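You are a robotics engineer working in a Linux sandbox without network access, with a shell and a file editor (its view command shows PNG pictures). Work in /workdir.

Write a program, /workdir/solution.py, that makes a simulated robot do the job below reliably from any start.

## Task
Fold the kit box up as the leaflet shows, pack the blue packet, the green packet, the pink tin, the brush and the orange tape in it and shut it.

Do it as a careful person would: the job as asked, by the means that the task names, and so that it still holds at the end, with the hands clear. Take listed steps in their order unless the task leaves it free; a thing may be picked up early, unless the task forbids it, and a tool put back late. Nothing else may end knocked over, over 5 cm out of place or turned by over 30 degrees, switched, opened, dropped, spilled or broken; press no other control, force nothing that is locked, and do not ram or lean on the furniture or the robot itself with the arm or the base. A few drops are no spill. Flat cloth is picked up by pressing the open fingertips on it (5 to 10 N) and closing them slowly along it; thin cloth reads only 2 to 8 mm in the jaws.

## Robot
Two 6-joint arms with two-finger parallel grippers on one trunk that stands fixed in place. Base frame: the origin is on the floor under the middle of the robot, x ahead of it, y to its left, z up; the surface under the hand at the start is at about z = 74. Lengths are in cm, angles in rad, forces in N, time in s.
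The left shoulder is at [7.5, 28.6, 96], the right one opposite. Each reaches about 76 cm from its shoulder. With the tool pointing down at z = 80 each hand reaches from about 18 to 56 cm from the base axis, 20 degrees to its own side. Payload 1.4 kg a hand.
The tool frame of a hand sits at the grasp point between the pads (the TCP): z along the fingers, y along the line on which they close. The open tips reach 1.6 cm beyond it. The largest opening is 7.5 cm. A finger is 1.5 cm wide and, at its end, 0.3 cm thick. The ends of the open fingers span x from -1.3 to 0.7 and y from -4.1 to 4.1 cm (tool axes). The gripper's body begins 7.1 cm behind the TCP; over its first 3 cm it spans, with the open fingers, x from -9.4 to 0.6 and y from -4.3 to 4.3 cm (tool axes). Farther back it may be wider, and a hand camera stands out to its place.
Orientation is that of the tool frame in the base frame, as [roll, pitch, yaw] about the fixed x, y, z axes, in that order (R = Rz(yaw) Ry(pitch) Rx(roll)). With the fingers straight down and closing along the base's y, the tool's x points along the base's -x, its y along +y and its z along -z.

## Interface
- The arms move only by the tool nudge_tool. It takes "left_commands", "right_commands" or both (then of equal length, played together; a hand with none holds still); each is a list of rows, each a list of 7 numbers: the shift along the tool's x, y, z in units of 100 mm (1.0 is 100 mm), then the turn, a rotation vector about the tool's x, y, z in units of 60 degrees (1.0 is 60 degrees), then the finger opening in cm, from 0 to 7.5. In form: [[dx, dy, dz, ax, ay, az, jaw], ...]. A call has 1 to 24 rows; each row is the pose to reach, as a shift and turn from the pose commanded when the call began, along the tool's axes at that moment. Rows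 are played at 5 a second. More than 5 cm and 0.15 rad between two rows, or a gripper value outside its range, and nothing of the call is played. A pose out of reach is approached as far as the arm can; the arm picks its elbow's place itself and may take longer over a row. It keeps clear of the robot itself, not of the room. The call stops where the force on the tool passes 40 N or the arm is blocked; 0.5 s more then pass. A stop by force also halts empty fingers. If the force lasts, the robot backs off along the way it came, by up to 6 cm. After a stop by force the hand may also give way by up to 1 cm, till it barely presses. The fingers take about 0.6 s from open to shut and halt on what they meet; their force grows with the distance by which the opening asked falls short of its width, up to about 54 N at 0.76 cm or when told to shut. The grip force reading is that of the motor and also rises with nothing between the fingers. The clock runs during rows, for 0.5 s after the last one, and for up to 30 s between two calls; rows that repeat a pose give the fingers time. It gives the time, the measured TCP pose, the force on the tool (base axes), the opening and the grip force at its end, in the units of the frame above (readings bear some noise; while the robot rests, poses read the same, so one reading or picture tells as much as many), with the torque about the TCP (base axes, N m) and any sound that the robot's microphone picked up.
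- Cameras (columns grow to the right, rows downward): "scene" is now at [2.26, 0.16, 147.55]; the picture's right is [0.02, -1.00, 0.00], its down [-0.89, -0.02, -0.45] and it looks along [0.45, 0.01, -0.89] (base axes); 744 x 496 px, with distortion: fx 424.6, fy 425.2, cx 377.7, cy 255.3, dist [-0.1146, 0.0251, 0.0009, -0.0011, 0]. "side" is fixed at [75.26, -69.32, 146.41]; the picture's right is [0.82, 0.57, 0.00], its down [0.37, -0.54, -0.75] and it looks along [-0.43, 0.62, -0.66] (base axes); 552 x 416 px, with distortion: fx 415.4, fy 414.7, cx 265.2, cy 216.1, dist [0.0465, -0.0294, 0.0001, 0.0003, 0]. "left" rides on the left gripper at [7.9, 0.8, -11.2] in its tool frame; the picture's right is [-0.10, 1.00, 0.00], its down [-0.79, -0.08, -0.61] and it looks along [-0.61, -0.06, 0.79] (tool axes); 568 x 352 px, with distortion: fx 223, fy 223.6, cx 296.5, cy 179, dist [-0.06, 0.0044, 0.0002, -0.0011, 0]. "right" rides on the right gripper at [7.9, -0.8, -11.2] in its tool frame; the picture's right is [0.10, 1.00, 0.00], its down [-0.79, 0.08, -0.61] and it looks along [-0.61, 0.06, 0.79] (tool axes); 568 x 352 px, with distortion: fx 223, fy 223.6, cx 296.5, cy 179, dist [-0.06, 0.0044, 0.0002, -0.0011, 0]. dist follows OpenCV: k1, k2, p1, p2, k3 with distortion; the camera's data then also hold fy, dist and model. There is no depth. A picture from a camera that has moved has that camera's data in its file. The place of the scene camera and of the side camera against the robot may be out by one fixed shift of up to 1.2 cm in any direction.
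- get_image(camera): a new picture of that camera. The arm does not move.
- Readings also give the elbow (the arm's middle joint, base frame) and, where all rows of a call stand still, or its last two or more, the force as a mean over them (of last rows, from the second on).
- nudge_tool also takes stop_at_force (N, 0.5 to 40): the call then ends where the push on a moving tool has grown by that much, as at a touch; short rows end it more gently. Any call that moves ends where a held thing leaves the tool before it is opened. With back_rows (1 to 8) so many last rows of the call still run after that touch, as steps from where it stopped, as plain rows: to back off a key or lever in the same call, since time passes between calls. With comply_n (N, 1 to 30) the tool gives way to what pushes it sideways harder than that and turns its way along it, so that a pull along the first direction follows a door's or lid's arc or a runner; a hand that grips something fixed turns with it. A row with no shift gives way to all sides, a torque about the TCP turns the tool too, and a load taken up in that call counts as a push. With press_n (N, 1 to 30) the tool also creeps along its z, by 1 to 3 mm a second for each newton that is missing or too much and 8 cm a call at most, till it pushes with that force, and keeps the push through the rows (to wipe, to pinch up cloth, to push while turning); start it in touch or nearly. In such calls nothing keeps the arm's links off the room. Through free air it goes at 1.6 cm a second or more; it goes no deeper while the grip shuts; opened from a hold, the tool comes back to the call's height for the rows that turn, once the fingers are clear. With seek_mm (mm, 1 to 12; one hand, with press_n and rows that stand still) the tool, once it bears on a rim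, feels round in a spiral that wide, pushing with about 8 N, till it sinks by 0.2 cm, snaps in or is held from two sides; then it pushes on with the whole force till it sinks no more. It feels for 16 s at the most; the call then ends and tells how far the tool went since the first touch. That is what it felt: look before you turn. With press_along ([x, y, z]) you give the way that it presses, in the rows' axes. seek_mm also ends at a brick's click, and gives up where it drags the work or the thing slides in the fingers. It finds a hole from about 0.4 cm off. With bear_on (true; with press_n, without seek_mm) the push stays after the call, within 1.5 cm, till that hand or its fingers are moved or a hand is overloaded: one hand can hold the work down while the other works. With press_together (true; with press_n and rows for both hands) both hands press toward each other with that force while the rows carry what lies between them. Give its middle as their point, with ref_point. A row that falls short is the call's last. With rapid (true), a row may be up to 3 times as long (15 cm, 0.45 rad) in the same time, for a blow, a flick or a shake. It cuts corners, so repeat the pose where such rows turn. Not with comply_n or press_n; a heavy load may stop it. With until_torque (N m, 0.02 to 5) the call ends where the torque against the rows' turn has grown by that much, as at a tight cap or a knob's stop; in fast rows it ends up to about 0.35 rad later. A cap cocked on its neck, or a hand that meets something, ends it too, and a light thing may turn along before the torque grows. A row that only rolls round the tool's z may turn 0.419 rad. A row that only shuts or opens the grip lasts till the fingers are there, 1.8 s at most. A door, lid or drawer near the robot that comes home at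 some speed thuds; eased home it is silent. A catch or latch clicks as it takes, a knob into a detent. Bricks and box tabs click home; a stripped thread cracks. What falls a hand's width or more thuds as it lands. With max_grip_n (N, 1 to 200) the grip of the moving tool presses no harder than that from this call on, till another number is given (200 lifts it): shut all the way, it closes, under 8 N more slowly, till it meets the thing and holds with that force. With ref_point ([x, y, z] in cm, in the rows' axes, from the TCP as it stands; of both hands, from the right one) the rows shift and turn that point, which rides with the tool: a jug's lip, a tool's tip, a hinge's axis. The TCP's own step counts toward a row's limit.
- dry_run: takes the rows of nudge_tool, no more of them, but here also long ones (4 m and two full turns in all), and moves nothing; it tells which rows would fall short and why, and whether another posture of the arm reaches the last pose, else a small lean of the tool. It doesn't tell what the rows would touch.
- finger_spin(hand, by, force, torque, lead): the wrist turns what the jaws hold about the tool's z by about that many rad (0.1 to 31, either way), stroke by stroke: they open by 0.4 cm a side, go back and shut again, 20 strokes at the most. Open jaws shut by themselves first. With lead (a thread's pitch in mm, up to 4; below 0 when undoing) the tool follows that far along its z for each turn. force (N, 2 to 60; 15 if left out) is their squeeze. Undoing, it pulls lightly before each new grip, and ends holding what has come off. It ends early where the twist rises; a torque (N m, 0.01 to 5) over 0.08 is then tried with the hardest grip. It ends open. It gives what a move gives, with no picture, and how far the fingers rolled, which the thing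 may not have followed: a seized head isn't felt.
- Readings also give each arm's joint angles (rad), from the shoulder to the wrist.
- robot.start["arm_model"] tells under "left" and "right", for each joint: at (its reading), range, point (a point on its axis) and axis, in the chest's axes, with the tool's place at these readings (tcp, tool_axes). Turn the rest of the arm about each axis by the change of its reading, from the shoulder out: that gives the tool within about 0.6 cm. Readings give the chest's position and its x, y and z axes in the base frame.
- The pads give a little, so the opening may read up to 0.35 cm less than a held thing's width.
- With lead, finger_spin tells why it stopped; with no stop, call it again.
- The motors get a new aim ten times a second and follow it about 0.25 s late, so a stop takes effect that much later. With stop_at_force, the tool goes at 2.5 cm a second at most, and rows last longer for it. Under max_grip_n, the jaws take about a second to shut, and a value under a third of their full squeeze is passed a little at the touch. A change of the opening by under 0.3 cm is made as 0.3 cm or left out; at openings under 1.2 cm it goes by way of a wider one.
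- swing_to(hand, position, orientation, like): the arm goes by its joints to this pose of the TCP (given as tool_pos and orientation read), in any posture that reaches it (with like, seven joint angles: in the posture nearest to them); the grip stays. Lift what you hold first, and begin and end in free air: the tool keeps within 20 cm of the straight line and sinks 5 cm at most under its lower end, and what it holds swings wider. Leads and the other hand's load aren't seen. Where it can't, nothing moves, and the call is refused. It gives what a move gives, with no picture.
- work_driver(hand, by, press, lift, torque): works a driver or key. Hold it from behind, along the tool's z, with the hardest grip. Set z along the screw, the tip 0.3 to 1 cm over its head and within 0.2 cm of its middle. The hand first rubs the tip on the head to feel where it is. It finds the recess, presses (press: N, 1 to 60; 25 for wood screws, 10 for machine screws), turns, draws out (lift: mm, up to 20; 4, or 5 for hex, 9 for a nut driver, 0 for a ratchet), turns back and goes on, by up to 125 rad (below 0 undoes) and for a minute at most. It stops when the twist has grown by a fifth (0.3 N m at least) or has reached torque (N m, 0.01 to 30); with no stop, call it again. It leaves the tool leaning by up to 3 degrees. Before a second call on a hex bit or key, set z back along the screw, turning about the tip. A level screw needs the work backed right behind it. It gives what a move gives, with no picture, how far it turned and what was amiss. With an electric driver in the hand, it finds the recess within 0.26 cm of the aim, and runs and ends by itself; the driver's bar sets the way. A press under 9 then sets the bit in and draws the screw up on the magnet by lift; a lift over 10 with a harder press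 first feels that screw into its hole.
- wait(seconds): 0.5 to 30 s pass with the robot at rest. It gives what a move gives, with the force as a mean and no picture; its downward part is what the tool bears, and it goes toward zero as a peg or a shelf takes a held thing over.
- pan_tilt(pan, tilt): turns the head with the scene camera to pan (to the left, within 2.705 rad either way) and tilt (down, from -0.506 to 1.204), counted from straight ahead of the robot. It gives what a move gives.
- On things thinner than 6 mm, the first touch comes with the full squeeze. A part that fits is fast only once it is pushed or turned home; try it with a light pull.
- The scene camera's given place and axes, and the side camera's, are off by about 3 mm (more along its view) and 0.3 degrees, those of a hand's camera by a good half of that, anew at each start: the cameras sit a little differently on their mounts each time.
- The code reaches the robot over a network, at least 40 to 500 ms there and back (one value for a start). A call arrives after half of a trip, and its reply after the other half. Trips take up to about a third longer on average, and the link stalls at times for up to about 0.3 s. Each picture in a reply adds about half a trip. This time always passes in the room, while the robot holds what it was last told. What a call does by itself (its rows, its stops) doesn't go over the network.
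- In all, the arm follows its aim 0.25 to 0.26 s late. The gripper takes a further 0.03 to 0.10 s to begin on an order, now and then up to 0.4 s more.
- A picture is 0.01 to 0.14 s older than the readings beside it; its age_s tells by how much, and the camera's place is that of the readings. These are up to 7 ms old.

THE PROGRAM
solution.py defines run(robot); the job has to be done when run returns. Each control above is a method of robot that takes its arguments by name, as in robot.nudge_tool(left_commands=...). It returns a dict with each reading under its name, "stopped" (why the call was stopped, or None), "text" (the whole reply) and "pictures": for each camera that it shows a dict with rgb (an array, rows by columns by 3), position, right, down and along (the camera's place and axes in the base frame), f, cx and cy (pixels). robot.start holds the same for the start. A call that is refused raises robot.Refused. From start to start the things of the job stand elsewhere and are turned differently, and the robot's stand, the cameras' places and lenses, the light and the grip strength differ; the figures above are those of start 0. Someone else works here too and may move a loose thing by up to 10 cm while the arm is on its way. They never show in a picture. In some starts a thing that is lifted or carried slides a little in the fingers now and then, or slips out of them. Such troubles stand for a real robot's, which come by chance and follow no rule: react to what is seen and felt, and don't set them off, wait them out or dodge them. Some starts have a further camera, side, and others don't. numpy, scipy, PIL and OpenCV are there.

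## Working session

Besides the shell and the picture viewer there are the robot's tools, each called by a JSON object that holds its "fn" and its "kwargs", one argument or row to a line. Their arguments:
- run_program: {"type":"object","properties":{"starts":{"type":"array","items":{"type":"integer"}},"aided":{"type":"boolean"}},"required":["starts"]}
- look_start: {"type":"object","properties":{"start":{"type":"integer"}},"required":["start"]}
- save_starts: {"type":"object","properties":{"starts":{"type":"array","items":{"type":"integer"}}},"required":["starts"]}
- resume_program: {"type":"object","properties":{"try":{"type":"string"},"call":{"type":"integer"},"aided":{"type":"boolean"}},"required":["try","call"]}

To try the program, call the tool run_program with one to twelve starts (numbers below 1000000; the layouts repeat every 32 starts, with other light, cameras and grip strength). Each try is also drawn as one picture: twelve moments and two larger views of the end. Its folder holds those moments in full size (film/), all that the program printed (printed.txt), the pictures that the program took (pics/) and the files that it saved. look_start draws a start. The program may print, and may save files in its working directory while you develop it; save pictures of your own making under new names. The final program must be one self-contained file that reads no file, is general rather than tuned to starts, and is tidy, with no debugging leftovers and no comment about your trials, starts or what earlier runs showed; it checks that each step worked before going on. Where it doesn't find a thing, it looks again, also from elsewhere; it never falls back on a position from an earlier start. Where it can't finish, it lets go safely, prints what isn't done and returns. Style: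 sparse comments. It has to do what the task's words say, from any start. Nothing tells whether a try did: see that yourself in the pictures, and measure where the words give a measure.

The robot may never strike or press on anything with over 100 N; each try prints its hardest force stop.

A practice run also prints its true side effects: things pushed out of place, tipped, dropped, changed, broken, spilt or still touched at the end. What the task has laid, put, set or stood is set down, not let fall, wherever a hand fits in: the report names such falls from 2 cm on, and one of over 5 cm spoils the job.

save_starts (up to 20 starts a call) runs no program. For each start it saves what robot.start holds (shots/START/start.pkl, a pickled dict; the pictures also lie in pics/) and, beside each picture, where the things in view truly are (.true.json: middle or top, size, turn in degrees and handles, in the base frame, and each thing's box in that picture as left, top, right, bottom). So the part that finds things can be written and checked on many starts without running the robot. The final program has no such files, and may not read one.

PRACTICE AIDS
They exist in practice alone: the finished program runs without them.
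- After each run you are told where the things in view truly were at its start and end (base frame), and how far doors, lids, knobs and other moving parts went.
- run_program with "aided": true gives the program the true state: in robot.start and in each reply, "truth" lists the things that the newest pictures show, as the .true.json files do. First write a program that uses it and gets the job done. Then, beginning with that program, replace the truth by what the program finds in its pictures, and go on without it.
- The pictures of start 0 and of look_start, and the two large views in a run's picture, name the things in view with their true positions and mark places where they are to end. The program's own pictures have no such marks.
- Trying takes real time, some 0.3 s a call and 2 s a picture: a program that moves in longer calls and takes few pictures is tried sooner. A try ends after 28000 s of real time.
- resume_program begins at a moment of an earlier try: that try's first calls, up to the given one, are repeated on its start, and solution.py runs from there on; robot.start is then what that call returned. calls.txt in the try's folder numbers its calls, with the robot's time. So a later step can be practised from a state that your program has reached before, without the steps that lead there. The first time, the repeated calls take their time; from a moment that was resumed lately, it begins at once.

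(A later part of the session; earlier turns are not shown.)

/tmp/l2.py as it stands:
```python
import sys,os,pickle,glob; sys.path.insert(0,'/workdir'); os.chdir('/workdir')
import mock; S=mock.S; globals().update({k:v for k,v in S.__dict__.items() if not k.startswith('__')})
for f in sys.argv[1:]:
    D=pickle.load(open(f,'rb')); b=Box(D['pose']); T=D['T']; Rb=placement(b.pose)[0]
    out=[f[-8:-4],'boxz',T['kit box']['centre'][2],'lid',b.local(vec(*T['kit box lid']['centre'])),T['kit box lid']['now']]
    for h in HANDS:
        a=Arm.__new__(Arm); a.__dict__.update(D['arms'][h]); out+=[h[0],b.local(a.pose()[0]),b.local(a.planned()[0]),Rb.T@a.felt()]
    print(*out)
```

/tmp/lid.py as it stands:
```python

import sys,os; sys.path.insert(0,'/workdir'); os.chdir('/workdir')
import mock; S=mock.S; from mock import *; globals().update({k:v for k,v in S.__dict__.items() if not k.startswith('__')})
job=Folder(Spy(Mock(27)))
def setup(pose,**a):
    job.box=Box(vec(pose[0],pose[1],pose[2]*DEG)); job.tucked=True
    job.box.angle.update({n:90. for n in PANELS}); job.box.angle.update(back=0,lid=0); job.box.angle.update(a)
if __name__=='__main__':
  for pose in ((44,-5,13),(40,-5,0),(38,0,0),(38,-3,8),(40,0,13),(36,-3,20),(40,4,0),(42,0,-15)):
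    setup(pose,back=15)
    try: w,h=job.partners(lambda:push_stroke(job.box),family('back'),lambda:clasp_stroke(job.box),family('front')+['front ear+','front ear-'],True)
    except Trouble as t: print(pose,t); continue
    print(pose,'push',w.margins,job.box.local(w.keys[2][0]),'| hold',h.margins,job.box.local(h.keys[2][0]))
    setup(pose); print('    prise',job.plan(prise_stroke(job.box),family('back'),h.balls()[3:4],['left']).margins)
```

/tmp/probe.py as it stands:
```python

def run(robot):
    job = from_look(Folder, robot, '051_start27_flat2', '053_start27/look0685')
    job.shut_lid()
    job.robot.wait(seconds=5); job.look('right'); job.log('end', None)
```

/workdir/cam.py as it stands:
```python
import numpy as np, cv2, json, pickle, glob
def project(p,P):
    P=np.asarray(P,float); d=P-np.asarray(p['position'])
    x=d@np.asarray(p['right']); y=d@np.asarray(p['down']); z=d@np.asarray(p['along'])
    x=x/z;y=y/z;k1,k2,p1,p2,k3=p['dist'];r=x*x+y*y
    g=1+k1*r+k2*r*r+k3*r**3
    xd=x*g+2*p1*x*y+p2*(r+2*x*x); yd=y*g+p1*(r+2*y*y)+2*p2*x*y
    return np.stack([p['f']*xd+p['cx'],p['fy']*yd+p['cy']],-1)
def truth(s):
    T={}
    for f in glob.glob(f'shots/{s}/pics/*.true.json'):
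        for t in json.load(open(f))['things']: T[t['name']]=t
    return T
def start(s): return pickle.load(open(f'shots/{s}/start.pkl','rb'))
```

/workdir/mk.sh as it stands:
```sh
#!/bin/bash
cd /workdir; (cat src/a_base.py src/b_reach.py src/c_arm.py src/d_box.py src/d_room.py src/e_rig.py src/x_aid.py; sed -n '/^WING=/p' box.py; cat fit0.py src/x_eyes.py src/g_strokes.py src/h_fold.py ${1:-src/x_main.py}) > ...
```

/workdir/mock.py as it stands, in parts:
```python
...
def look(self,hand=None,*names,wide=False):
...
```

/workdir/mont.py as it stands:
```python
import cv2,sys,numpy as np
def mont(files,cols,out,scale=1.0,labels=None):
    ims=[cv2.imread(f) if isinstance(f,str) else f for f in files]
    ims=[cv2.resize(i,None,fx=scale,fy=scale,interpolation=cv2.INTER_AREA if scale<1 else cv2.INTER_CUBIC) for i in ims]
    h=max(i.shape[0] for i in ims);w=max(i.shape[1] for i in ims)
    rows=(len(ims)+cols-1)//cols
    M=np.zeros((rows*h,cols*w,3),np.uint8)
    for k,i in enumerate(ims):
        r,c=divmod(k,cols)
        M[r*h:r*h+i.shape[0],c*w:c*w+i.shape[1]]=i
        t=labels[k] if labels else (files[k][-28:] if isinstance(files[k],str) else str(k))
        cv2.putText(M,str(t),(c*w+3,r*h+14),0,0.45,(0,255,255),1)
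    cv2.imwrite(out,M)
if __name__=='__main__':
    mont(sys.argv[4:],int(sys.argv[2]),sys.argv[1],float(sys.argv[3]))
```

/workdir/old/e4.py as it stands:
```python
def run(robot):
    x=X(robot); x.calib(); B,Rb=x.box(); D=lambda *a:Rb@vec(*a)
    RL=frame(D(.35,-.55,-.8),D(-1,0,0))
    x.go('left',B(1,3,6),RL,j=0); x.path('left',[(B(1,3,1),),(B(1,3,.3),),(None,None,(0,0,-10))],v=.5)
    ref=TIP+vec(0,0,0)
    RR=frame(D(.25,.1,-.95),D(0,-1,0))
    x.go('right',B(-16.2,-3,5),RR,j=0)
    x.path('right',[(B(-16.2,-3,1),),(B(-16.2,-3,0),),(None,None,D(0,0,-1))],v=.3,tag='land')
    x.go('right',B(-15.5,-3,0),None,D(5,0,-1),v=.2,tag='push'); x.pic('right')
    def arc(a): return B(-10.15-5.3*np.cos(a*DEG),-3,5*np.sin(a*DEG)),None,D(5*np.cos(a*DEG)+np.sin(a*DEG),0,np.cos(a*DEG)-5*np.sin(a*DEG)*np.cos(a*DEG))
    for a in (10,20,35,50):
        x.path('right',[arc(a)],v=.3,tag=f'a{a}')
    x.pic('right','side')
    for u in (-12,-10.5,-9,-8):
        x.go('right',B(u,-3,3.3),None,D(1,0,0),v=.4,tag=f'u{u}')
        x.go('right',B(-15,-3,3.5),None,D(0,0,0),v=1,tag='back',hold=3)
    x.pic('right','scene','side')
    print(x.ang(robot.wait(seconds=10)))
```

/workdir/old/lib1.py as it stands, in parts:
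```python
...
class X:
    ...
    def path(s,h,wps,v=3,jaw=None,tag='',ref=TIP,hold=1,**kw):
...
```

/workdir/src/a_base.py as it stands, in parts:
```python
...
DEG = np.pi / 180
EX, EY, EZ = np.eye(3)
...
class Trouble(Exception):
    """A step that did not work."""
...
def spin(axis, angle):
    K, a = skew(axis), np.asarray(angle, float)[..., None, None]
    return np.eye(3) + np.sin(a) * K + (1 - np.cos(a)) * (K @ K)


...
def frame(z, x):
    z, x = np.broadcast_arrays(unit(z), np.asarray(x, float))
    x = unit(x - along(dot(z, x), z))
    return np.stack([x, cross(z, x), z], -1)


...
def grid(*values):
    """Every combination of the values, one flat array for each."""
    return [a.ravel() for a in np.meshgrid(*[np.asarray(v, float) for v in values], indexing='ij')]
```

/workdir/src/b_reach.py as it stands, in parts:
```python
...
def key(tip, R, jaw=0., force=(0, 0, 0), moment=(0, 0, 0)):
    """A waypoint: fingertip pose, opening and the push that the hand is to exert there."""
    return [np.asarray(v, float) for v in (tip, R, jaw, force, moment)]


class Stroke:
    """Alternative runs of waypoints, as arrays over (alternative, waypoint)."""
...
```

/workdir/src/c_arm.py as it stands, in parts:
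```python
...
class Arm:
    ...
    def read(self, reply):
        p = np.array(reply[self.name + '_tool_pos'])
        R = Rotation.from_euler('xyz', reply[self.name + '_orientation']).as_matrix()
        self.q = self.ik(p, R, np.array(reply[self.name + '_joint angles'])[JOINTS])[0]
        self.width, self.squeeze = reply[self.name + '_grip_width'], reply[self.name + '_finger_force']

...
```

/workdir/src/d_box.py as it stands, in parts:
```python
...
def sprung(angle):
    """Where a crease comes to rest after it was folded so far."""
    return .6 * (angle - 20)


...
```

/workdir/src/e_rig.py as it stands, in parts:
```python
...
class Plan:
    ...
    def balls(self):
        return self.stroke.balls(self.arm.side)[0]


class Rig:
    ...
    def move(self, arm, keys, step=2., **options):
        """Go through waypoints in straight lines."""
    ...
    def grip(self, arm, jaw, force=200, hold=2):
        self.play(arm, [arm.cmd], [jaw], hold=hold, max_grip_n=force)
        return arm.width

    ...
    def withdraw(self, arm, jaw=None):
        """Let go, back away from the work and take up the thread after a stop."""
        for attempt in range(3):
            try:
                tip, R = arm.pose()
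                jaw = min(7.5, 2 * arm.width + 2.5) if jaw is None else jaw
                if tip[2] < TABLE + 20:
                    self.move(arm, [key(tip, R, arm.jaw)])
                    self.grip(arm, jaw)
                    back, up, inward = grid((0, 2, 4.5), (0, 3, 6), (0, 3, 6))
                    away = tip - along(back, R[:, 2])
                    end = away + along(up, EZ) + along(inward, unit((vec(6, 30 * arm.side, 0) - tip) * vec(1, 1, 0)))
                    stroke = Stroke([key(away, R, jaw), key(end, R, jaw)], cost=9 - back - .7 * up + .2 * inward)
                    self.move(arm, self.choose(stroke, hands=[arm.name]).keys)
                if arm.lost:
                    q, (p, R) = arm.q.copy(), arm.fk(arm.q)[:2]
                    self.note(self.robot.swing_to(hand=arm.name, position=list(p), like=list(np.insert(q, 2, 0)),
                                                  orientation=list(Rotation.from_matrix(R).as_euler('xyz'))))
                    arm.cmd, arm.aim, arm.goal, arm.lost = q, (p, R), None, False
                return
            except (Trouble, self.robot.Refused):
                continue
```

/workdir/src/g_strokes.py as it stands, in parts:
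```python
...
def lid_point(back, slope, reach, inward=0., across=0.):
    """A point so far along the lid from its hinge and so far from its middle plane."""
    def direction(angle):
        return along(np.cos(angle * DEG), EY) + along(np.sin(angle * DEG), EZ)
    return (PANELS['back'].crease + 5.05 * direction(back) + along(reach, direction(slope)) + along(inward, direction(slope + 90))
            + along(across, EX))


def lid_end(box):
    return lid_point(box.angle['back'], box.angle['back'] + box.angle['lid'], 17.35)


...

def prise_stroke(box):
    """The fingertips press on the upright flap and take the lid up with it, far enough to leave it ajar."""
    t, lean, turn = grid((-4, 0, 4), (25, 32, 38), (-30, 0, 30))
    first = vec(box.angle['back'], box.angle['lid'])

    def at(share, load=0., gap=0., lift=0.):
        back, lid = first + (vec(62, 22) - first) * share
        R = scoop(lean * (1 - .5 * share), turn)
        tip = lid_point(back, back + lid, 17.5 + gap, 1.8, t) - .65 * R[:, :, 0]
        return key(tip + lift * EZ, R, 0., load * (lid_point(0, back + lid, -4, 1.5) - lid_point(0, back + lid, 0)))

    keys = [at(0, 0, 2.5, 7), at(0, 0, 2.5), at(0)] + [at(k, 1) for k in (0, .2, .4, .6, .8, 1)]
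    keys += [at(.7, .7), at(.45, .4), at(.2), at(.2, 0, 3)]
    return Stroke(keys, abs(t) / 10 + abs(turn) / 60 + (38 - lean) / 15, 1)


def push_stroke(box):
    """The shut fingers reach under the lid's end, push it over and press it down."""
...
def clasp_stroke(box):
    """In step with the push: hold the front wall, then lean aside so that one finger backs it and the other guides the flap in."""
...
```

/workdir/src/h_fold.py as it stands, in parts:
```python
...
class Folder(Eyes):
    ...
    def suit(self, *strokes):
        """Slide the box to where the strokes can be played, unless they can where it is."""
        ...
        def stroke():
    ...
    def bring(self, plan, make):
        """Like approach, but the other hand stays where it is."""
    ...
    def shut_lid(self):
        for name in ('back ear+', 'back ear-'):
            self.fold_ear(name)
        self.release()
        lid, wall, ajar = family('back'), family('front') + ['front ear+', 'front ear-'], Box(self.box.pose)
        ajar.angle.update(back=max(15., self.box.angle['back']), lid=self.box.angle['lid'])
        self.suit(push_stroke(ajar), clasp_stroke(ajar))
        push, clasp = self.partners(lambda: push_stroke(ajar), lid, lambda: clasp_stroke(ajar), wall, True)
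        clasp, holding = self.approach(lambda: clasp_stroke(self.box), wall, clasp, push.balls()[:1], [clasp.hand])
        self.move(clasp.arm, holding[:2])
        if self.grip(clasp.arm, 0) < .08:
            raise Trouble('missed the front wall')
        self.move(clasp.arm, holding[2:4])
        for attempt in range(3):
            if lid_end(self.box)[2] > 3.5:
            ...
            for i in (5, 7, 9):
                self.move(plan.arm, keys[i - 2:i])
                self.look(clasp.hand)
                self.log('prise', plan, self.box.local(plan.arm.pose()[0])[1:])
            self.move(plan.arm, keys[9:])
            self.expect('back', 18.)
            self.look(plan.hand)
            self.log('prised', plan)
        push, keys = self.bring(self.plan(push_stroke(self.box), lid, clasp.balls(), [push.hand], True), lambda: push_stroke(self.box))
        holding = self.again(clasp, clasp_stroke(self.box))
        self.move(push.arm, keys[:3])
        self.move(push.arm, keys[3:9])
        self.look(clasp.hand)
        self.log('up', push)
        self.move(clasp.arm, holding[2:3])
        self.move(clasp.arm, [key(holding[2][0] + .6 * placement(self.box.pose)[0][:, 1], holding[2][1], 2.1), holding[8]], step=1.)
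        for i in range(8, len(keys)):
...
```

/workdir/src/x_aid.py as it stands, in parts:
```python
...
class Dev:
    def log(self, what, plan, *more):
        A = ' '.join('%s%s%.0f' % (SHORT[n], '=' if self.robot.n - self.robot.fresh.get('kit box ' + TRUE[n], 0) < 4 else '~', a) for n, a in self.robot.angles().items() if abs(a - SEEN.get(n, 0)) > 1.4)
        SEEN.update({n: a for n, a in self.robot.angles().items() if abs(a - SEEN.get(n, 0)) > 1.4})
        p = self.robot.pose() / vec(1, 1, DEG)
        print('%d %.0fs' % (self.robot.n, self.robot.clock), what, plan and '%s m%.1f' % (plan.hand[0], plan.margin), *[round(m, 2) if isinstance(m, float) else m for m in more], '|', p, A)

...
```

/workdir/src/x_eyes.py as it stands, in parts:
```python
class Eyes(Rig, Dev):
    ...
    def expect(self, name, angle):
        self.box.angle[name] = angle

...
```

```bash
cd /workdir; cat runs/057_start27/printed.txt | cut -c1-260; ls runs/057_start27/pics | head -80; python3 /tmp/l2.py runs/057_start27/look07*.pkl runs/057_start27/look069*.pkl | cut -c1-260
```

```text
703 1193s prise l m2.2 [29.8  8.4] | [37.9 -2.7  9. ] fro=90 top=79 inn=102 fla=92 s+=92 fe+~90 be+~83 w+=92 s-=90 fe-~90 be-~83 w-=92
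707 1196s prise l m2.2 [22.9 17.6] | [37.9 -2.7  9. ] 
711 1199s prise l m2.2 [12.2 21.2] | [37.9 -2.7  9. ] 
715 1203s prised l m2.2 | [37.9 -2.7  8. ] 
724 1209s prise l m2.2 [29.8  8.5] | [37.9 -2.7  8. ] 
728 1212s prise l m2.2 [22.9 17.6] | [37.9 -2.7  8. ] 
732 1215s prise l m2.2 [12.4 21. ] | [37.9 -2.7  8. ] 
736 1219s prised l m2.2 | [37.9 -2.7  8. ] 
745 1225s prise l m2.2 [29.6  8.4] | [37.9 -2.7  8. ] 
749 1228s prise l m2.2 [22.9 17.5] | [37.9 -2.7  8. ] 
753 1231s prise l m2.2 [12.2 21.1] | [37.9 -2.7  8. ] 
757 1235s prised l m2.2 | [37.9 -2.7  8. ] 
    762 stops so far: 1, the hardest at 40 N / stopped in row 8 (left hand): the force on the tool passed its limit at 40 N (the readings are from after the stop); the commanded pose is now the measured one
Traceback (most recent call last):
  File "solution.py", line 1423, in run
    job.shut_lid()
    ~~~~~~~~~~~~^^
  File "solution.py", line 1408, in shut_lid
    self.move(push.arm, keys[:3])
    ~~~~~~~~~^^^^^^^^^^^^^^^^^^^^
  File "solution.py", line 515, in move
    self.play(arm, arm.commands(track), jaws, **options)
    ~~~~~~~~~^^^^^^^^^^^^^^^^^^^^^^^^^^^^^^^^^^^^^^^^^^^
  File "solution.py", line 500, in play
    raise Trouble(f"the {arm.name} arm stopped: {reply['stopped'] or 'out of reach'}")
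<run_path>.Trouble: the left arm stopped: stopped in row 8 (left hand): the force on the tool passed its limit at 40 N (the readings are from after the stop); the commanded pose is now the measured one
749_side.json
749_side.png
753_scene.json
753_scene.png
754_right.json
754_right.png
755_side.json
755_side.png
760_scene.json
760_scene.png
761_left.json
761_left.png
762_side.json
762_side.png
765_scene.json
765_scene.png
766_right.json
766_right.png
767_side.json
767_side.png
769_scene.json
769_scene.png
770_right.json
770_right.png
771_side.json
771_side.png
773_scene.json
773_scene.png
774_right.json
774_right.png
775_side.json
775_side.png
777_scene.json
777_scene.png
778_left.json
778_left.png
779_side.json
779_side.png
781_scene.json
781_scene.png
782_left.json
782_left.png
783_side.json
783_side.png
786_scene.json
786_scene.png
787_right.json
787_right.png
788_side.json
788_side.png
790_scene.json
790_scene.png
791_right.json
791_right.png
792_side.json
792_side.png
794_scene.json
794_scene.png
795_right.json
795_right.png
796_side.json
796_side.png
798_scene.json
798_scene.png
799_left.json
799_left.png
800_side.json
800_side.png
802_scene.json
802_scene.png
803_left.json
803_left.png
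804_side.json
804_side.png
807_scene.json
807_scene.png
808_right.json
808_right.png
809_side.json
809_side.png
0703 boxz 74.1 lid [ 0.2 23.   0.1] 0.0 l [-0.1 29.8  8.4] [ 0.3 30.8  7.7] [ 0.6 -2.3 -2.7] r [-0.1 -8.5  2.5] [-0.  -8.4  2.8] [  0.1  -1.7 -10.9]
0707 boxz 74.1 lid [ 0.2 23.   0.1] 0.0 l [ 0.2 22.9 17.6] [ 0.3 23.4 17.6] [ 0.9 -2.  -2. ] r [-0.1 -8.5  2.5] [-0.  -8.4  2.8] [  0.2  -1.8 -11.1]
0711 boxz 74.1 lid [ 0.2 23.   0.1] 0.0 l [ 0.1 12.2 21.2] [ 0.3 12.1 22. ] [ 0.6 -2.2 -3.6] r [-0.1 -8.5  2.5] [-0.  -8.4  2.8] [  0.2  -1.8 -11.1]
0715 boxz 74.1 lid [-0.2 23.   0.1] 0.0 l [-0.1 33.9  8.5] [-0.3 33.7  8.6] [ 0.5 -1.5 -2.2] r [ 0.  -8.5  2.5] [ 0.1 -8.4  2.8] [  0.2  -1.8 -11.2]
0719 boxz 74.1 lid [-0.2 23.   0.1] 0.0 l [ 0.4 34.9  8.6] [ 0.3 34.6  8.6] [ 0.4 -1.1 -1.6] r [ 0.  -8.5  2.5] [ 0.1 -8.4  2.8] [  0.2  -1.8 -11.2]
0724 boxz 74.1 lid [-0.2 23.   0.1] -0.0 l [-0.1 29.8  8.5] [ 0.3 30.8  7.7] [ 0.7 -2.9 -3.3] r [ 0.  -8.5  2.5] [ 0.1 -8.4  2.8] [  0.2  -1.8 -11.2]
0728 boxz 74.1 lid [-0.2 22.9  0.1] -0.0 l [ 0.2 22.9 17.6] [ 0.3 23.4 17.6] [ 0.8 -2.9 -3.1] r [ 0.  -8.5  2.5] [ 0.1 -8.4  2.8] [  0.2  -1.8 -11.2]
0732 boxz 74.1 lid [-0.1 22.8  0.1] -0.0 l [ 0.  12.4 21. ] [ 0.3 12.1 22. ] [ 0.6 -2.1 -3.2] r [ 0.  -8.5  2.5] [ 0.1 -8.4  2.8] [  0.2  -1.8 -11.2]
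0736 boxz 74.1 lid [-0.1 22.8  0.1] -0.0 l [ 0.4 33.9  8.8] [ 0.3 33.7  8.6] [ 0.7 -2.  -3.1] r [ 0.  -8.5  2.5] [ 0.1 -8.4  2.8] [  0.2  -1.9 -10.8]
0740 boxz 74.1 lid [-0.1 22.8  0.1] -0.0 l [ 0.3 34.9  8.7] [ 0.3 34.6  8.6] [ 0.7 -1.7 -2.1] r [ 0.  -8.5  2.5] [ 0.1 -8.4  2.8] [  0.2  -1.9 -10.9]
0745 boxz 74.1 lid [-0.1 22.8  0.1] -0.0 l [-0.2 29.6  8.4] [ 0.3 30.8  7.7] [ 0.7 -1.  -1.7] r [ 0.  -8.5  2.5] [ 0.1 -8.4  2.8] [  0.2  -1.9 -10.8]
0749 boxz 74.1 lid [-0.1 22.8  0.1] -0.0 l [ 0.2 22.9 17.5] [ 0.3 23.4 17.6] [ 0.8 -1.8 -1.9] r [ 0.  -8.5  2.5] [ 0.1 -8.4  2.8] [  0.2  -1.9 -10.8]
0753 boxz 74.1 lid [-0.1 22.8  0.1] -0.0 l [ 0.1 12.2 21.1] [ 0.3 12.1 22. ] [ 0.7 -2.  -3.2] r [ 0.  -8.5  2.5] [ 0.1 -8.4  2.8] [  0.2  -1.9 -10.8]
0757 boxz 74.1 lid [-0.1 22.8  0.1] -0.0 l [ 0.3 33.8  8.7] [ 0.3 33.7  8.6] [ 0.7 -1.2 -2. ] r [ 0.  -8.5  2.5] [ 0.1 -8.4  2.8] [  0.2  -1.9 -10.8]
0761 boxz 74.1 lid [-0.1 22.8  0.1] -0.0 l [-0.1 36.6  4.4] [-0.  36.5  4.4] [ 0.8 -0.7 -1.1] r [ 0.  -8.5  2.5] [ 0.1 -8.4  2.8] [  0.2  -1.9 -10.9]
0691 boxz 74.1 lid [ 5.4 16.4  0.2] -0.0 l [-7.1 46.1 23. ] [-7.5 46.1 23. ] [0.1 0.  0.1] r [-0.2 -8.9  8.7] [-0.  -8.8  8.8] [0.2 0.2 1.2]
0698 boxz 74.2 lid [ 0.2 23.   0.1] 0.0 l [ 0.3 35.2  8.4] [ 0.3 35.1  8.6] [ 0.4 -0.8 -0.7] r [-0.1 -8.5  2.6] [-0.  -8.4  2.8] [  0.1  -1.7 -11.1]
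```

```bash
cd /workdir; cat /tmp/e4.py | head -120; grep -n "def lift_stroke" -A32 runs/056_start27/solution.py; grep -n "def shut_lid" -A70 runs/056_start27/solution.py
```

```text
from sys import path; path.append('/tmp'); from sub import *
g = open(G).read()
a = g.index("def lift_stroke")
g = g[:a] + '''def lift_stroke(box, coarse=False):
    """Take a wing lightly, so that it can turn between the pads, and lift the lid with it."""
    side, reach, first, last, top = grid((1, -1), (7.5, 9.5), (-15, 0), (0, 10, 20, 30), (66, 76, 86))
    back, slope = box.angle['back'], box.angle['back'] + box.angle['lid']
    tilt = side * (np.where(side > 0, box.angle['wing+'], box.angle['wing-']) - 90)

    def at(share, load=0., jaw=0., away=0.):
        angle = slope + (top - slope) * share
        R = spin(EX, (first + (last - first) * share) * DEG) @ frame(-EZ, EY)
        tip = lid_point(back + .75 * (angle - slope), angle, reach, 2.2, 9.7 * side - 2.2 * np.sin(tilt * DEG))
        return key(tip - away * R[:, :, 2], R, jaw, load * (lid_point(0, angle, .8, 1) - lid_point(0, angle, 0)))

    keys = [at(0, 0, 3., 5), at(0, 0, 3.), at(0)] + [at(k, 2 + 1.5 * k) for k in (.2, .4, .6, .8, 1)]
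    keys += [at(.7, 1), at(.4), at(.4, 0, 3.), at(.4, 0, 3., 6)]
    return Stroke(keys, (86 - top) / 8 + np.exp((top - last - 62) / 4) + abs(first) / 30, 1, top=top)


def clasp_stroke(box):
    """Hold the box down by its front wall."""
    tip, R, rock = handle_keys(box, 'front')
    return Stroke([key(tip + 6 * EZ, R, 3.), key(tip, R, 3.), key(tip, R), key(tip, R, 0, -12 * EZ, -60 * EX)], abs(rock) / 30, -1)


def push_stroke(box, coarse=False):
    """The shut fingers reach under the lid's end, push it over and press it down."""
    t, first_lean, last_turn, last_lean = grid((-4, 0, 4), (35, 43, 50), (-60, -30, 0, 30, 60), (0, 15, 30))
    first = vec(box.angle['back'], box.angle['lid'])
    depth = np.clip((lid_point(first[0], first.sum(), 17.35)[2] - 2.8) / np.cos(first_lean * DEG), 1.5, 3.5)

    def at(back, lid, push=0., down=0., gap=0., lift=0.):
        slope = back + lid
        share = np.clip((slope - 45) / 110, 0, 1)
        lean = first_lean + (last_lean - first_lean) * share
        R = spin(EX, -lean * DEG) @ spin(EZ, last_turn * share * DEG) @ frame(-EZ, -EY)
        under = lid_point(back, slope, 17.35, -.15, t) + along(depth, R[:, :, 2])
        corner = np.where((slope < 90 - lean)[:, None], under, lid_point(back, slope, 17.35 - depth, -.15, t))
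        normal = lid_point(back, slope, 0, 1) - lid_point(back, slope, 0)
        tip = corner - along(.65 * np.clip(4 * R[:, :, 0] @ normal, -1, 1), R[:, :, 0])
        return key(tip + gap * EY + lift * EZ, R, 0., push * normal - down * EZ)

    keys = [at(*first, gap=6, lift=6), at(*first, gap=6), at(*first, gap=1.5)]
    keys += [at(*(first + (vec(76, 39) - first) * k), 1.5 + k) for k in (.2, .4, .6, .8, 1)]
    keys += [at(71, 51, 1, 2.5), at(73, 60, .5, 3), at(76, 70, 0, 3), at(78, 80, 0, 3), at(80, 85, 0, 3), at(83, 88, 0, 4),
             at(87, 89, 0, 6), at(90, 90, 0, 10), at(90, 90), at(90, 90, lift=6)]
    return Stroke(keys, abs(t) / 10 + abs(last_turn) / 60 + np.exp((50 - first.sum() - first_lean + 12) / 8) + last_lean / 40, 1)
'''
open(G, 'w').write(g)
sub(H, "[dict(back=78, lid=42)], 9)", "[dict(back=72, lid=50)], 9)")
sub(H, """        self.expect('back', .28 * plan.stroke.top[0])
        self.expect('lid', .22 * plan.stroke.top[0])
        self.look(plan.hand)
        self.log('lifted', plan)
        self.release()
""", """        self.expect('back', .6 * (.75 * plan.stroke.top[0] - 20))
        self.look(plan.hand)
        self.log('lifted', plan)
""")
sub(H, """        self.suit(push_stroke(self.box, True))
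""", "")
sub(H, "self.suit(lift_stroke(self.box, True))", "later = Box(self.box.pose)\n        later.angle['back'] = 20.\n        self.suit(lift_stroke(self.box, True), push_stroke(later, True))")
s = open('/workdir/src/x_eyes.py').read()
s = s.replace("for c in ['scene'] + [hand] * bool(hand):", "for c in ['scene'] + [hand] * bool(hand) + ['side'] * ('side' in self.robot.start.get('cams', 'side') and self.tucked and not os.environ.get('MOCK')):")
open('/workdir/src/x_eyes.py', 'w').write(s)
s = open('/tmp/lid.py').read()
s = s.replace("back=28,lid=22", "back=20,lid=0").replace("back=78,lid=42", "back=72,lid=50")
open('/tmp/lid.py', 'w').write(s)
1032:def lift_stroke(box, coarse=False):
1033-    """Take a wing lightly, so that it can turn between the pads, and lift the lid with it."""
1034-    side, reach, first, last, top = grid((1, -1), (7.5, 9.5), (-15, 0), (0, 10, 20, 30), (66, 76, 86))
1035-    back, slope = box.angle['back'], box.angle['back'] + box.angle['lid']
1036-    tilt = side * (np.where(side > 0, box.angle['wing+'], box.angle['wing-']) - 90)
1037-
1038-    def at(share, load=0., jaw=0., away=0.):
1039-        angle = slope + (top - slope) * share
1040-        R = spin(EX, (first + (last - first) * share) * DEG) @ frame(-EZ, EY)
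1041-        tip = lid_point(back + .9 * (angle - slope), angle, reach, 2.2, 9.7 * side - 2.2 * np.sin(tilt * DEG))
1042-        return key(tip - away * R[:, :, 2], R, jaw, load * (lid_point(0, angle, .8, 1) - lid_point(0, angle, 0)))
1043-
1044-    keys = [at(0, 0, 3., 5), at(0, 0, 3.), at(0)] + [at(k, 2 + 1.5 * k) for k in (.2, .4, .6, .8, 1)]
1045-    keys += [at(.7, 1), at(.4), at(.4, 0, 3.), at(.4, 0, 3., 6)]
1046-    return Stroke(keys, (86 - top) / 8 + np.exp((top - last - 62) / 4) + abs(first) / 30, 1, top=top)
1047-
1048-
1049-def clasp_stroke(box):
1050-    """Hold the box down by its front wall."""
1051-    tip, R, rock = handle_keys(box, 'front')
1052-    return Stroke([key(tip + 6 * EZ, R, 3.), key(tip, R, 3.), key(tip, R), key(tip, R, 0, -12 * EZ, -60 * EX)], abs(rock) / 30, -1)
1053-
1054-
1055-def push_stroke(box, coarse=False):
1056-    """The shut fingers reach under the lid's end, push it over and press it down."""
1057-    t, first_lean, last_turn, last_lean = grid((-4, 0, 4), (25, 32, 40), (-60, -30, 0, 30, 60), (0, 15, 30))
1058-    first = vec(box.angle['back'], box.angle['lid'])
1059-    depth = np.clip((lid_point(first[0], first.sum(), 17.35)[2] - 1.8) / np.cos(first_lean * DEG), 1.5, 3.5)
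1060-
1061-    def at(back, lid, push=0., down=0., gap=0., lift=0.):
1062-        slope = back + lid
1063-        share = np.clip((slope - 45) / 110, 0, 1)
1064-        lean = first_lean + (last_lean - first_lean) * share
```

```bash
cd /workdir; sed -n 1064,1085p runs/056_start27/solution.py;  grep -n "def lift_lid" -A75 runs/056_start27/solution.py; python3 mont.py v/p.png 3 1 runs/057_start27/pics/{762,767,771}_side.png runs/057_start27/pics/{761_left,766_right,765_scene}.png
```

```text
        lean = first_lean + (last_lean - first_lean) * share
        R = spin(EX, -lean * DEG) @ spin(EZ, last_turn * share * DEG) @ frame(-EZ, -EY)
        under = lid_point(back, slope, 17.35, -.15, t) + along(depth, R[:, :, 2])
        corner = np.where((slope < 90 - lean)[:, None], under, lid_point(back, slope, 17.35 - depth, -.15, t))
        normal = lid_point(back, slope, 0, 1) - lid_point(back, slope, 0)
        tip = corner - along(.65 * np.clip(4 * R[:, :, 0] @ normal, -1, 1), R[:, :, 0])
        inward = cross(EX, normal) * np.clip((80 - slope) / 20, 0, 3) * (push > 0)
        return key(tip + gap * EY + lift * EZ, R, 0., push * normal + inward - down * EZ)

    keys = [at(*first, gap=5, lift=6), at(*first, gap=5), at(*first, .1)]
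    keys += [at(*(first + (vec(76, 39) - first) * k), 1.5 + k) for k in (.2, .4, .6, .8, 1)]
    keys += [at(71, 51, 1, 2.5), at(73, 60, .5, 3), at(76, 70, 0, 3), at(78, 80, 0, 3), at(80, 85, 0, 3), at(83, 88, 0, 4),
             at(87, 89, 0, 6), at(90, 90, 0, 10), at(90, 90), at(90, 90, lift=6)]
    return Stroke(keys, abs(t) / 10 + abs(last_turn) / 60 + (40 - first_lean) / 15 + last_lean / 40, 1)

# ---------------------------------------------------------------- folding

class Folder(Eyes):
    """Folds the blank up into an open box."""

    def plan(self, stroke, skip=(), others=None, hands=HANDS):
        return self.choose(stroke.moved(*placement(self.box.pose)), self.obstacles(skip), others, hands)
1363:    def lift_lid(self):
1364-        for name in ('back ear+', 'back ear-'):
1365-            self.fold_ear(name)
1366-        self.release()
1367-        later = Box(self.box.pose)
1368-        later.angle['back'] = 20.
1369-        self.suit(lift_stroke(self.box, True), push_stroke(later, True))
1370-        plan, keys = self.held(lambda: lift_stroke(self.box), family('back'), lambda: clasp_stroke(self.box), [dict(back=50, lid=40)])
1371-        self.move(plan.arm, keys[:2])
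1372-        if self.grip(plan.arm, 0, 10, hold=4) < .08:
1373-            raise Trouble('missed the wing')
1374-        for i in (3, 5, 7):
1375-            self.move(plan.arm, keys[i - 1:i + 1])
1376-            self.look(plan.hand)
1377-            self.log('lift', plan, i, plan.stroke.top, plan.arm.width, plan.arm.squeeze)
1378-        self.move(plan.arm, keys[8:], max_grip_n=200)
1379-        self.expect('back', sprung(.9 * plan.stroke.top[0]) - 6)
1380-        self.look(plan.hand)
1381-        self.log('lifted', plan)
1382-
1383-    def push_lid(self):
1384-        plan, keys = self.held(lambda: push_stroke(self.box), family('back'), lambda: clasp_stroke(self.box), [dict(back=72, lid=50)], 9)
1385-        self.move(plan.arm, keys[:3])
1386-        for i in range(3, len(keys)):
1387-            self.move(plan.arm, keys[i:i + 1])
1388-            if i == 8:
1389-                self.log('held', plan)
1390-                self.release()
1391-                holder = self.arms[OTHER[plan.hand]]
1392-                tip, R = holder.planned()
1393-                self.move(holder, [key(tip - 10 * placement(self.box.pose)[0][:, 1], R, holder.jaw)])
1394-            self.look(OTHER[plan.hand])
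1395-            self.log('push', plan, i, self.box.local(plan.arm.pose()[0])[1:], self.box.local(keys[i][0])[1:])
1396-
1397-def run(robot):
1398-    job, at = resumed(Folder, robot)
1399-    def sides():
1400-        def ease(n): return job.ease(folding_strokes(job.box, n), job.box.pose[None])[0]
1401-        for n in sorted(('side+', 'side-'), key=ease, reverse=True): job.fold(n)
1402-    def flat():
1403-        for n in ('side+', 'side-'):
1404-            job.suit(flatten_stroke(job.box, n, True)); job.flatten(n)
1405-        job.release()
1406-        job.persist('pinch', lambda: free_edge(job.box, 'inner')[1] > 9, lambda k: job.pinch('inner', (17, 15, 19)[k % 3]), 5)
1407-    def ears():
1408-        job.suit(*[ear_stroke(job.box, n, True) for n in EARS])
1409-        for n in EARS: job.fold_ear(n)
1410-        job.release()
1411-    def flaps():
1412-        for n in ('wing+', 'wing-', 'flap'): job.fold(n, 60)
1413-    def flat2():
1414-        for n in ('wing+', 'wing-', 'flap'):
1415-            job.release(); job.suit(flatten_stroke(job.box, n, True)); job.flatten(n)
1416-        job.release()
1417-    EARS = ['back ear+', 'back ear-', 'front ear+', 'front ear-']
1418-    steps = [('cal', job.calibrate), ('sides', sides), ('flat', flat), ('ears', ears), ('front', job.fold_front), ('flaps', flaps), ('flat2', flat2), ('lift', job.lift_lid), ('push', job.push_lid)]
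1419-    first = [n for n, f in steps].index(at) + 1 if at else 0
1420-    for n, f in steps[first:]:
1421-        if n == 'push': job.box.angle.update(job.robot.angles()); print(job.box.angle)
1422-        t = time.process_time(); f(); job.checkpoint(n); print('cpu %.0f' % (time.process_time() - t))
```

View /workdir/v/p.png

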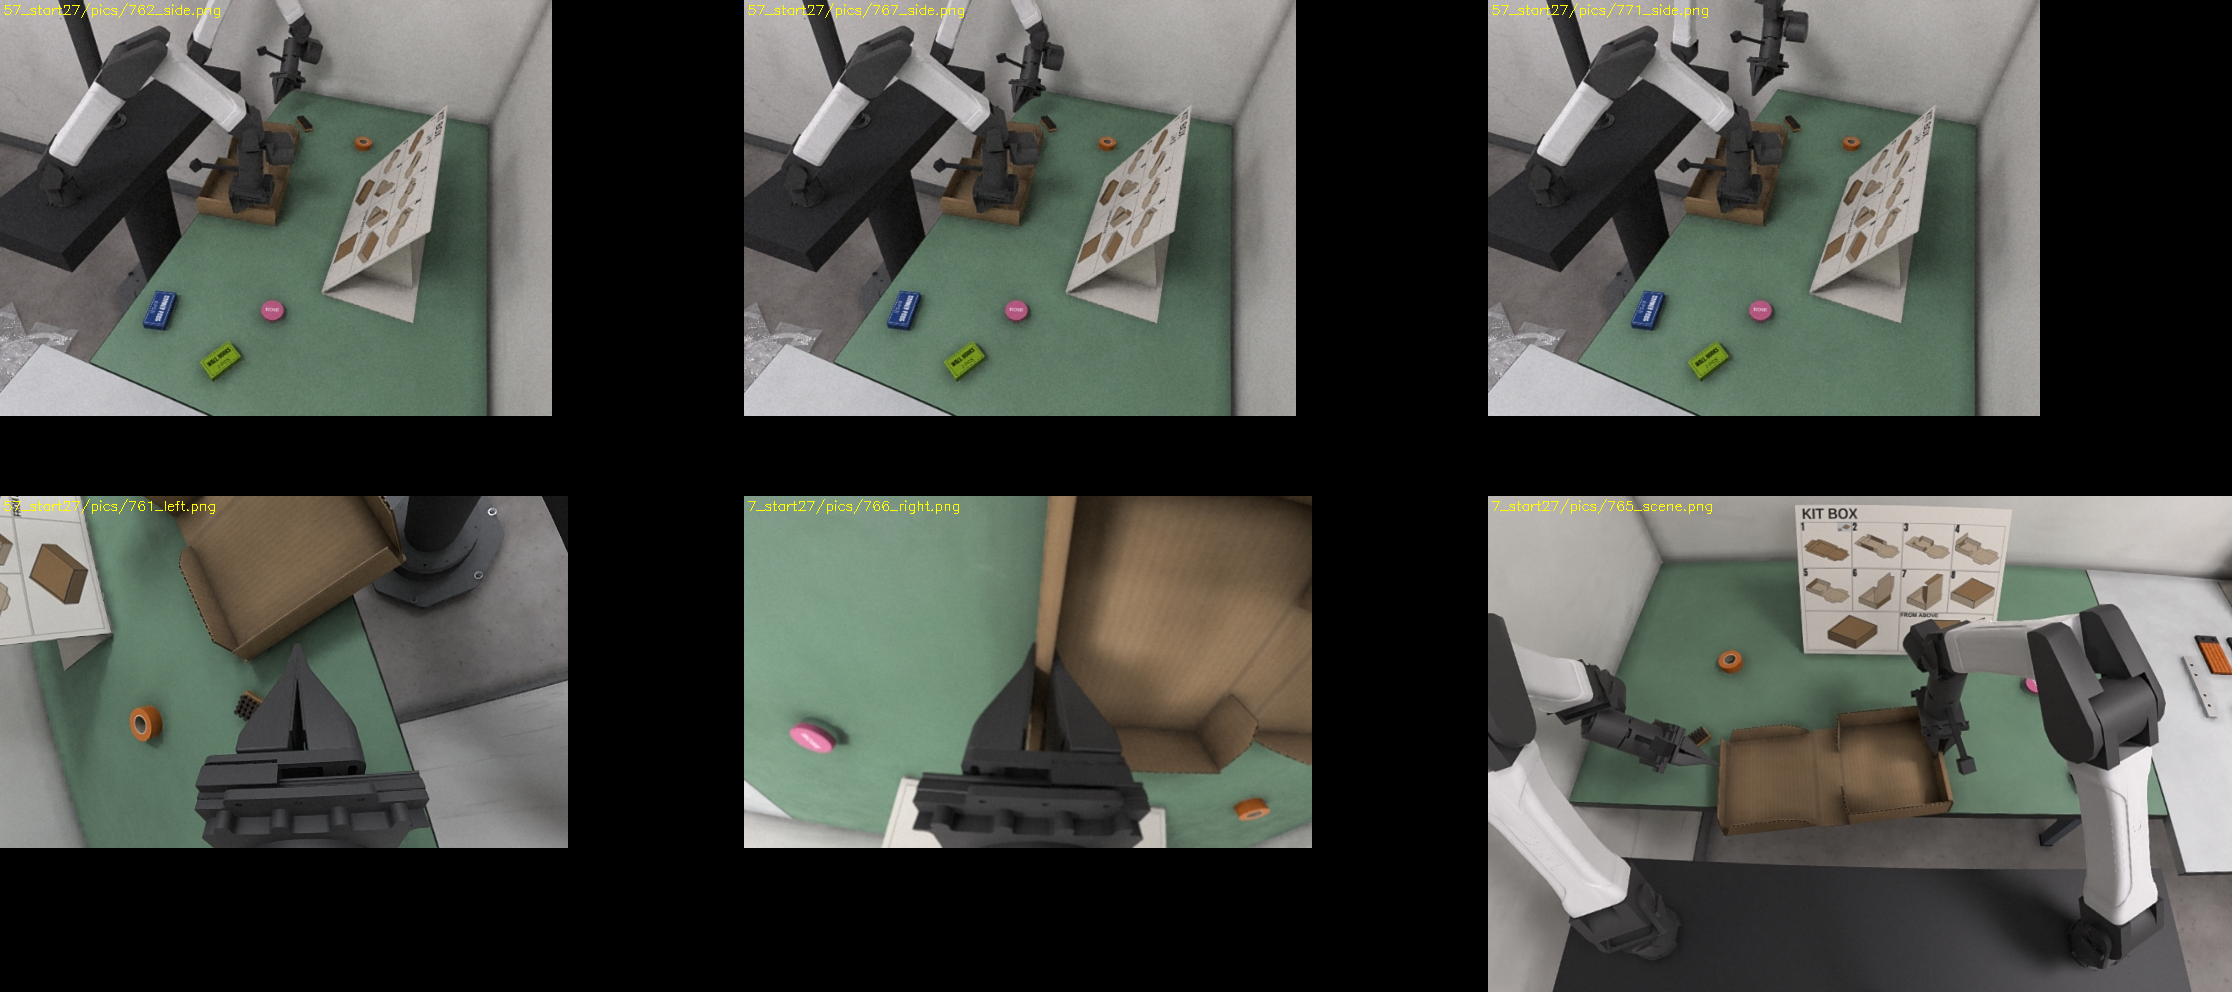

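```bash
cd /workdir; cat > /tmp/e9.py <<'EOF'
from sys import path; path.append('/tmp'); from sub import *
g = open(G).read()
a, b = g.index("def prise_stroke"), g.index("def push_stroke")
g = g[:a] + '''def lift_stroke(box):
    """Take a wing lightly, so that it can turn between the pads, and lift the lid with it."""
    side, reach, first, last, top = grid((1, -1), (7.5, 9.5), (-15, 0), (0, 10, 20, 30), (66, 76, 86))
    back, slope = box.angle['back'], box.angle['back'] + box.angle['lid']
    tilt = side * (np.where(side > 0, box.angle['wing+'], box.angle['wing-']) - 90)

    def at(share, load=0., jaw=0., away=0.):
        angle = slope + (top - slope) * share
        R = spin(EX, (first + (last - first) * share) * DEG) @ frame(-EZ, EY)
        tip = lid_point(back + .9 * (angle - slope), angle, reach, 2.2, 9.7 * side - 2.2 * np.sin(tilt * DEG))
        return key(tip - away * R[:, :, 2], R, jaw, load * (lid_point(0, angle, .8, 1) - lid_point(0, angle, 0)))

    keys = [at(0, 0, 3., 5), at(0, 0, 3.), at(0)] + [at(k, 2 + 1.5 * k) for k in (.2, .4, .6, .8, 1)]
    keys += [at(.7, 1), at(.4), at(.4, 0, 3.), at(.4, 0, 3., 6)]
    return Stroke(keys, (86 - top) / 8 + np.exp((top - last - 62) / 4) + abs(first) / 30, 1, top=top)


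''' + g[b:]
open(G, 'w').write(g)
h = open(H).read()
a, b = h.index("        for attempt in range(3):\n            if lid_end"), h.index("        push, keys = self.bring(self.plan(push_stroke")
h = h[:a] + '''        for attempt in range(3):
            if lid_end(self.box)[2] > 3.5:
                break
            plan, keys = self.bring(self.plan(lift_stroke(self.box), lid, clasp.arm.balls(), [push.hand]), lambda: lift_stroke(self.box))
            self.move(plan.arm, keys[:2])
            if self.grip(plan.arm, 0, 10, hold=4) < .08:
                raise Trouble('missed the wing')
            self.move(plan.arm, keys[2:8])
            self.look(plan.hand)
            self.log('lift', plan, plan.stroke.top, plan.arm.width)
            self.move(plan.arm, keys[8:], max_grip_n=200)
            self.expect('back', sprung(.9 * plan.stroke.top[0]) - 6)
            self.look(plan.hand)
            self.log('lifted', plan)
        if lid_end(self.box)[2] < 3:
            raise Trouble('the lid lies flat')
''' + h[b:]
h = h.replace("self.suit(push_stroke(ajar), clasp_stroke(ajar))", "self.suit(lift_stroke(self.box), push_stroke(ajar), clasp_stroke(ajar))")
open(H, 'w').write(h)
EOF
python3 /tmp/e9.py; ./mk.sh /tmp/probe.py; cat mock.py | head -70
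```

```text
"""Kinematic stand-in: strokes always do what the program expects."""
import sys,os,runpy,numpy as np,time
os.environ['MOCK']='1'
from scipy.spatial.transform import Rotation
from cam import start,truth
import importlib.util
spec=importlib.util.spec_from_file_location('sol','solution.py'); S=importlib.util.module_from_spec(spec); spec.loader.exec_module(S)
class Mock:
    class Refused(Exception): pass
    def __init__(s,n):
        s.start=start(n); s.start['truth']=list(truth(n).values()); s.a={h:S.Arm(h,s.start) for h in S.HANDS}; s.n=0; s.t=0
        s.aim={h:a.fk(a.q)[:2] for h,a in s.a.items()}
    def reply(s):
        r={k:v for k,v in s.start.items() if k not in('pictures','arm_model','truth')}; r['text']='clock: 0 click'; r['pictures']={}; s.n+=1; r['clock']=s.t
        for h,a in s.a.items():
            p,R=a.fk(a.q)[:2]; r[h+'_tool_pos']=list(p); r[h+'_orientation']=list(Rotation.from_matrix(R).as_euler('xyz')); r[h+'_joint angles']=list(np.insert(a.q,2,0)); r[h+'_grip_width']=max(a.jaw,.22)
        return r
    def nudge_tool(s,left_commands=None,right_commands=None,**kw):
        for h,rows in (('left',left_commands),('right',right_commands)):
            if rows is None: continue
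            assert 1<=len(rows)<=24; p0,R0=s.aim[h]; a=s.a[h]; lp,lR=p0,R0; s.t+=len(rows)*.2+.7; worst=9,9
            for r in np.array(rows):
                p,R=p0+R0@r[:3]*10,R0@S.rotv(r[3:6]*np.pi/3); assert 0<=r[6]<=7.5
                if np.linalg.norm(p-lp)>5 or np.linalg.norm(S.logr(lR.T@R))>.15: raise RuntimeError('row too long')
                a.q,e=a.ik(p,R,a.q); a.jaw=r[6]; lp,lR=p,R; s.aim[h]=p,R
                if e>.3: print('ik short',s.n,e)
                B={k:S.covering(p+R@S.TIP,R,s.a[k].jaw,S.posture(s.a[k].side,p+R@S.TIP,R)[2]) for k,(p,R) in s.aim.items()}
                worst=min(worst[0],S.arm_gap(B['left'],B['right'])),min(worst[1],S.plate_gap(B[h]))
            if worst[0]<2 or worst[1]<0: print('gap short',s.n,np.round(worst,1))
        return s.reply()
    def swing_to(s,hand,position,orientation,like=None):
        s.aim[hand]=np.array(position),Rotation.from_euler("xyz",orientation).as_matrix(); s.a[hand].q=s.a[hand].ik(*s.aim[hand],s.a[hand].q)[0]; return s.reply()
    def wait(s,seconds): return s.reply()
    def pan_tilt(s,pan,tilt): return s.reply()
    def get_image(s,camera): s.n+=1; return dict(pictures={camera:s.start['pictures'][camera]},text='taken',stopped=None)
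def look(self,hand=None,*names,wide=False):
    b=self.box; T=self.robot.T
    if len(names)==3:
        if b.angle['front']<30: b.angle.update(front=47,top=8,inner=8)
        else: b.angle.update(front=90,top=90,inner=90)
    if names and 'side' in names[0] and b.angle[names[0]]==90:
        for e in S.family(names[0])[1:]: b.angle[e]=-31
    T['kit box']=dict(centre=list(b.pose[:2]),yaw=b.pose[2]/S.DEG)
    for n,w in S.TRUE.items(): T['kit box '+w]=dict(now=b.angle[n]); self.robot.fresh['kit box '+w]=self.robot.n
def calibrate(self): self.box=S.Box(self.robot.pose())
if __name__=='__main__':
    if len(sys.argv)<3: S.Eyes.calibrate=calibrate
    S.Eyes.look=look
    m=Mock(int(sys.argv[1])); S.run(m); print('calls',m.n,'time',round(m.t))
```

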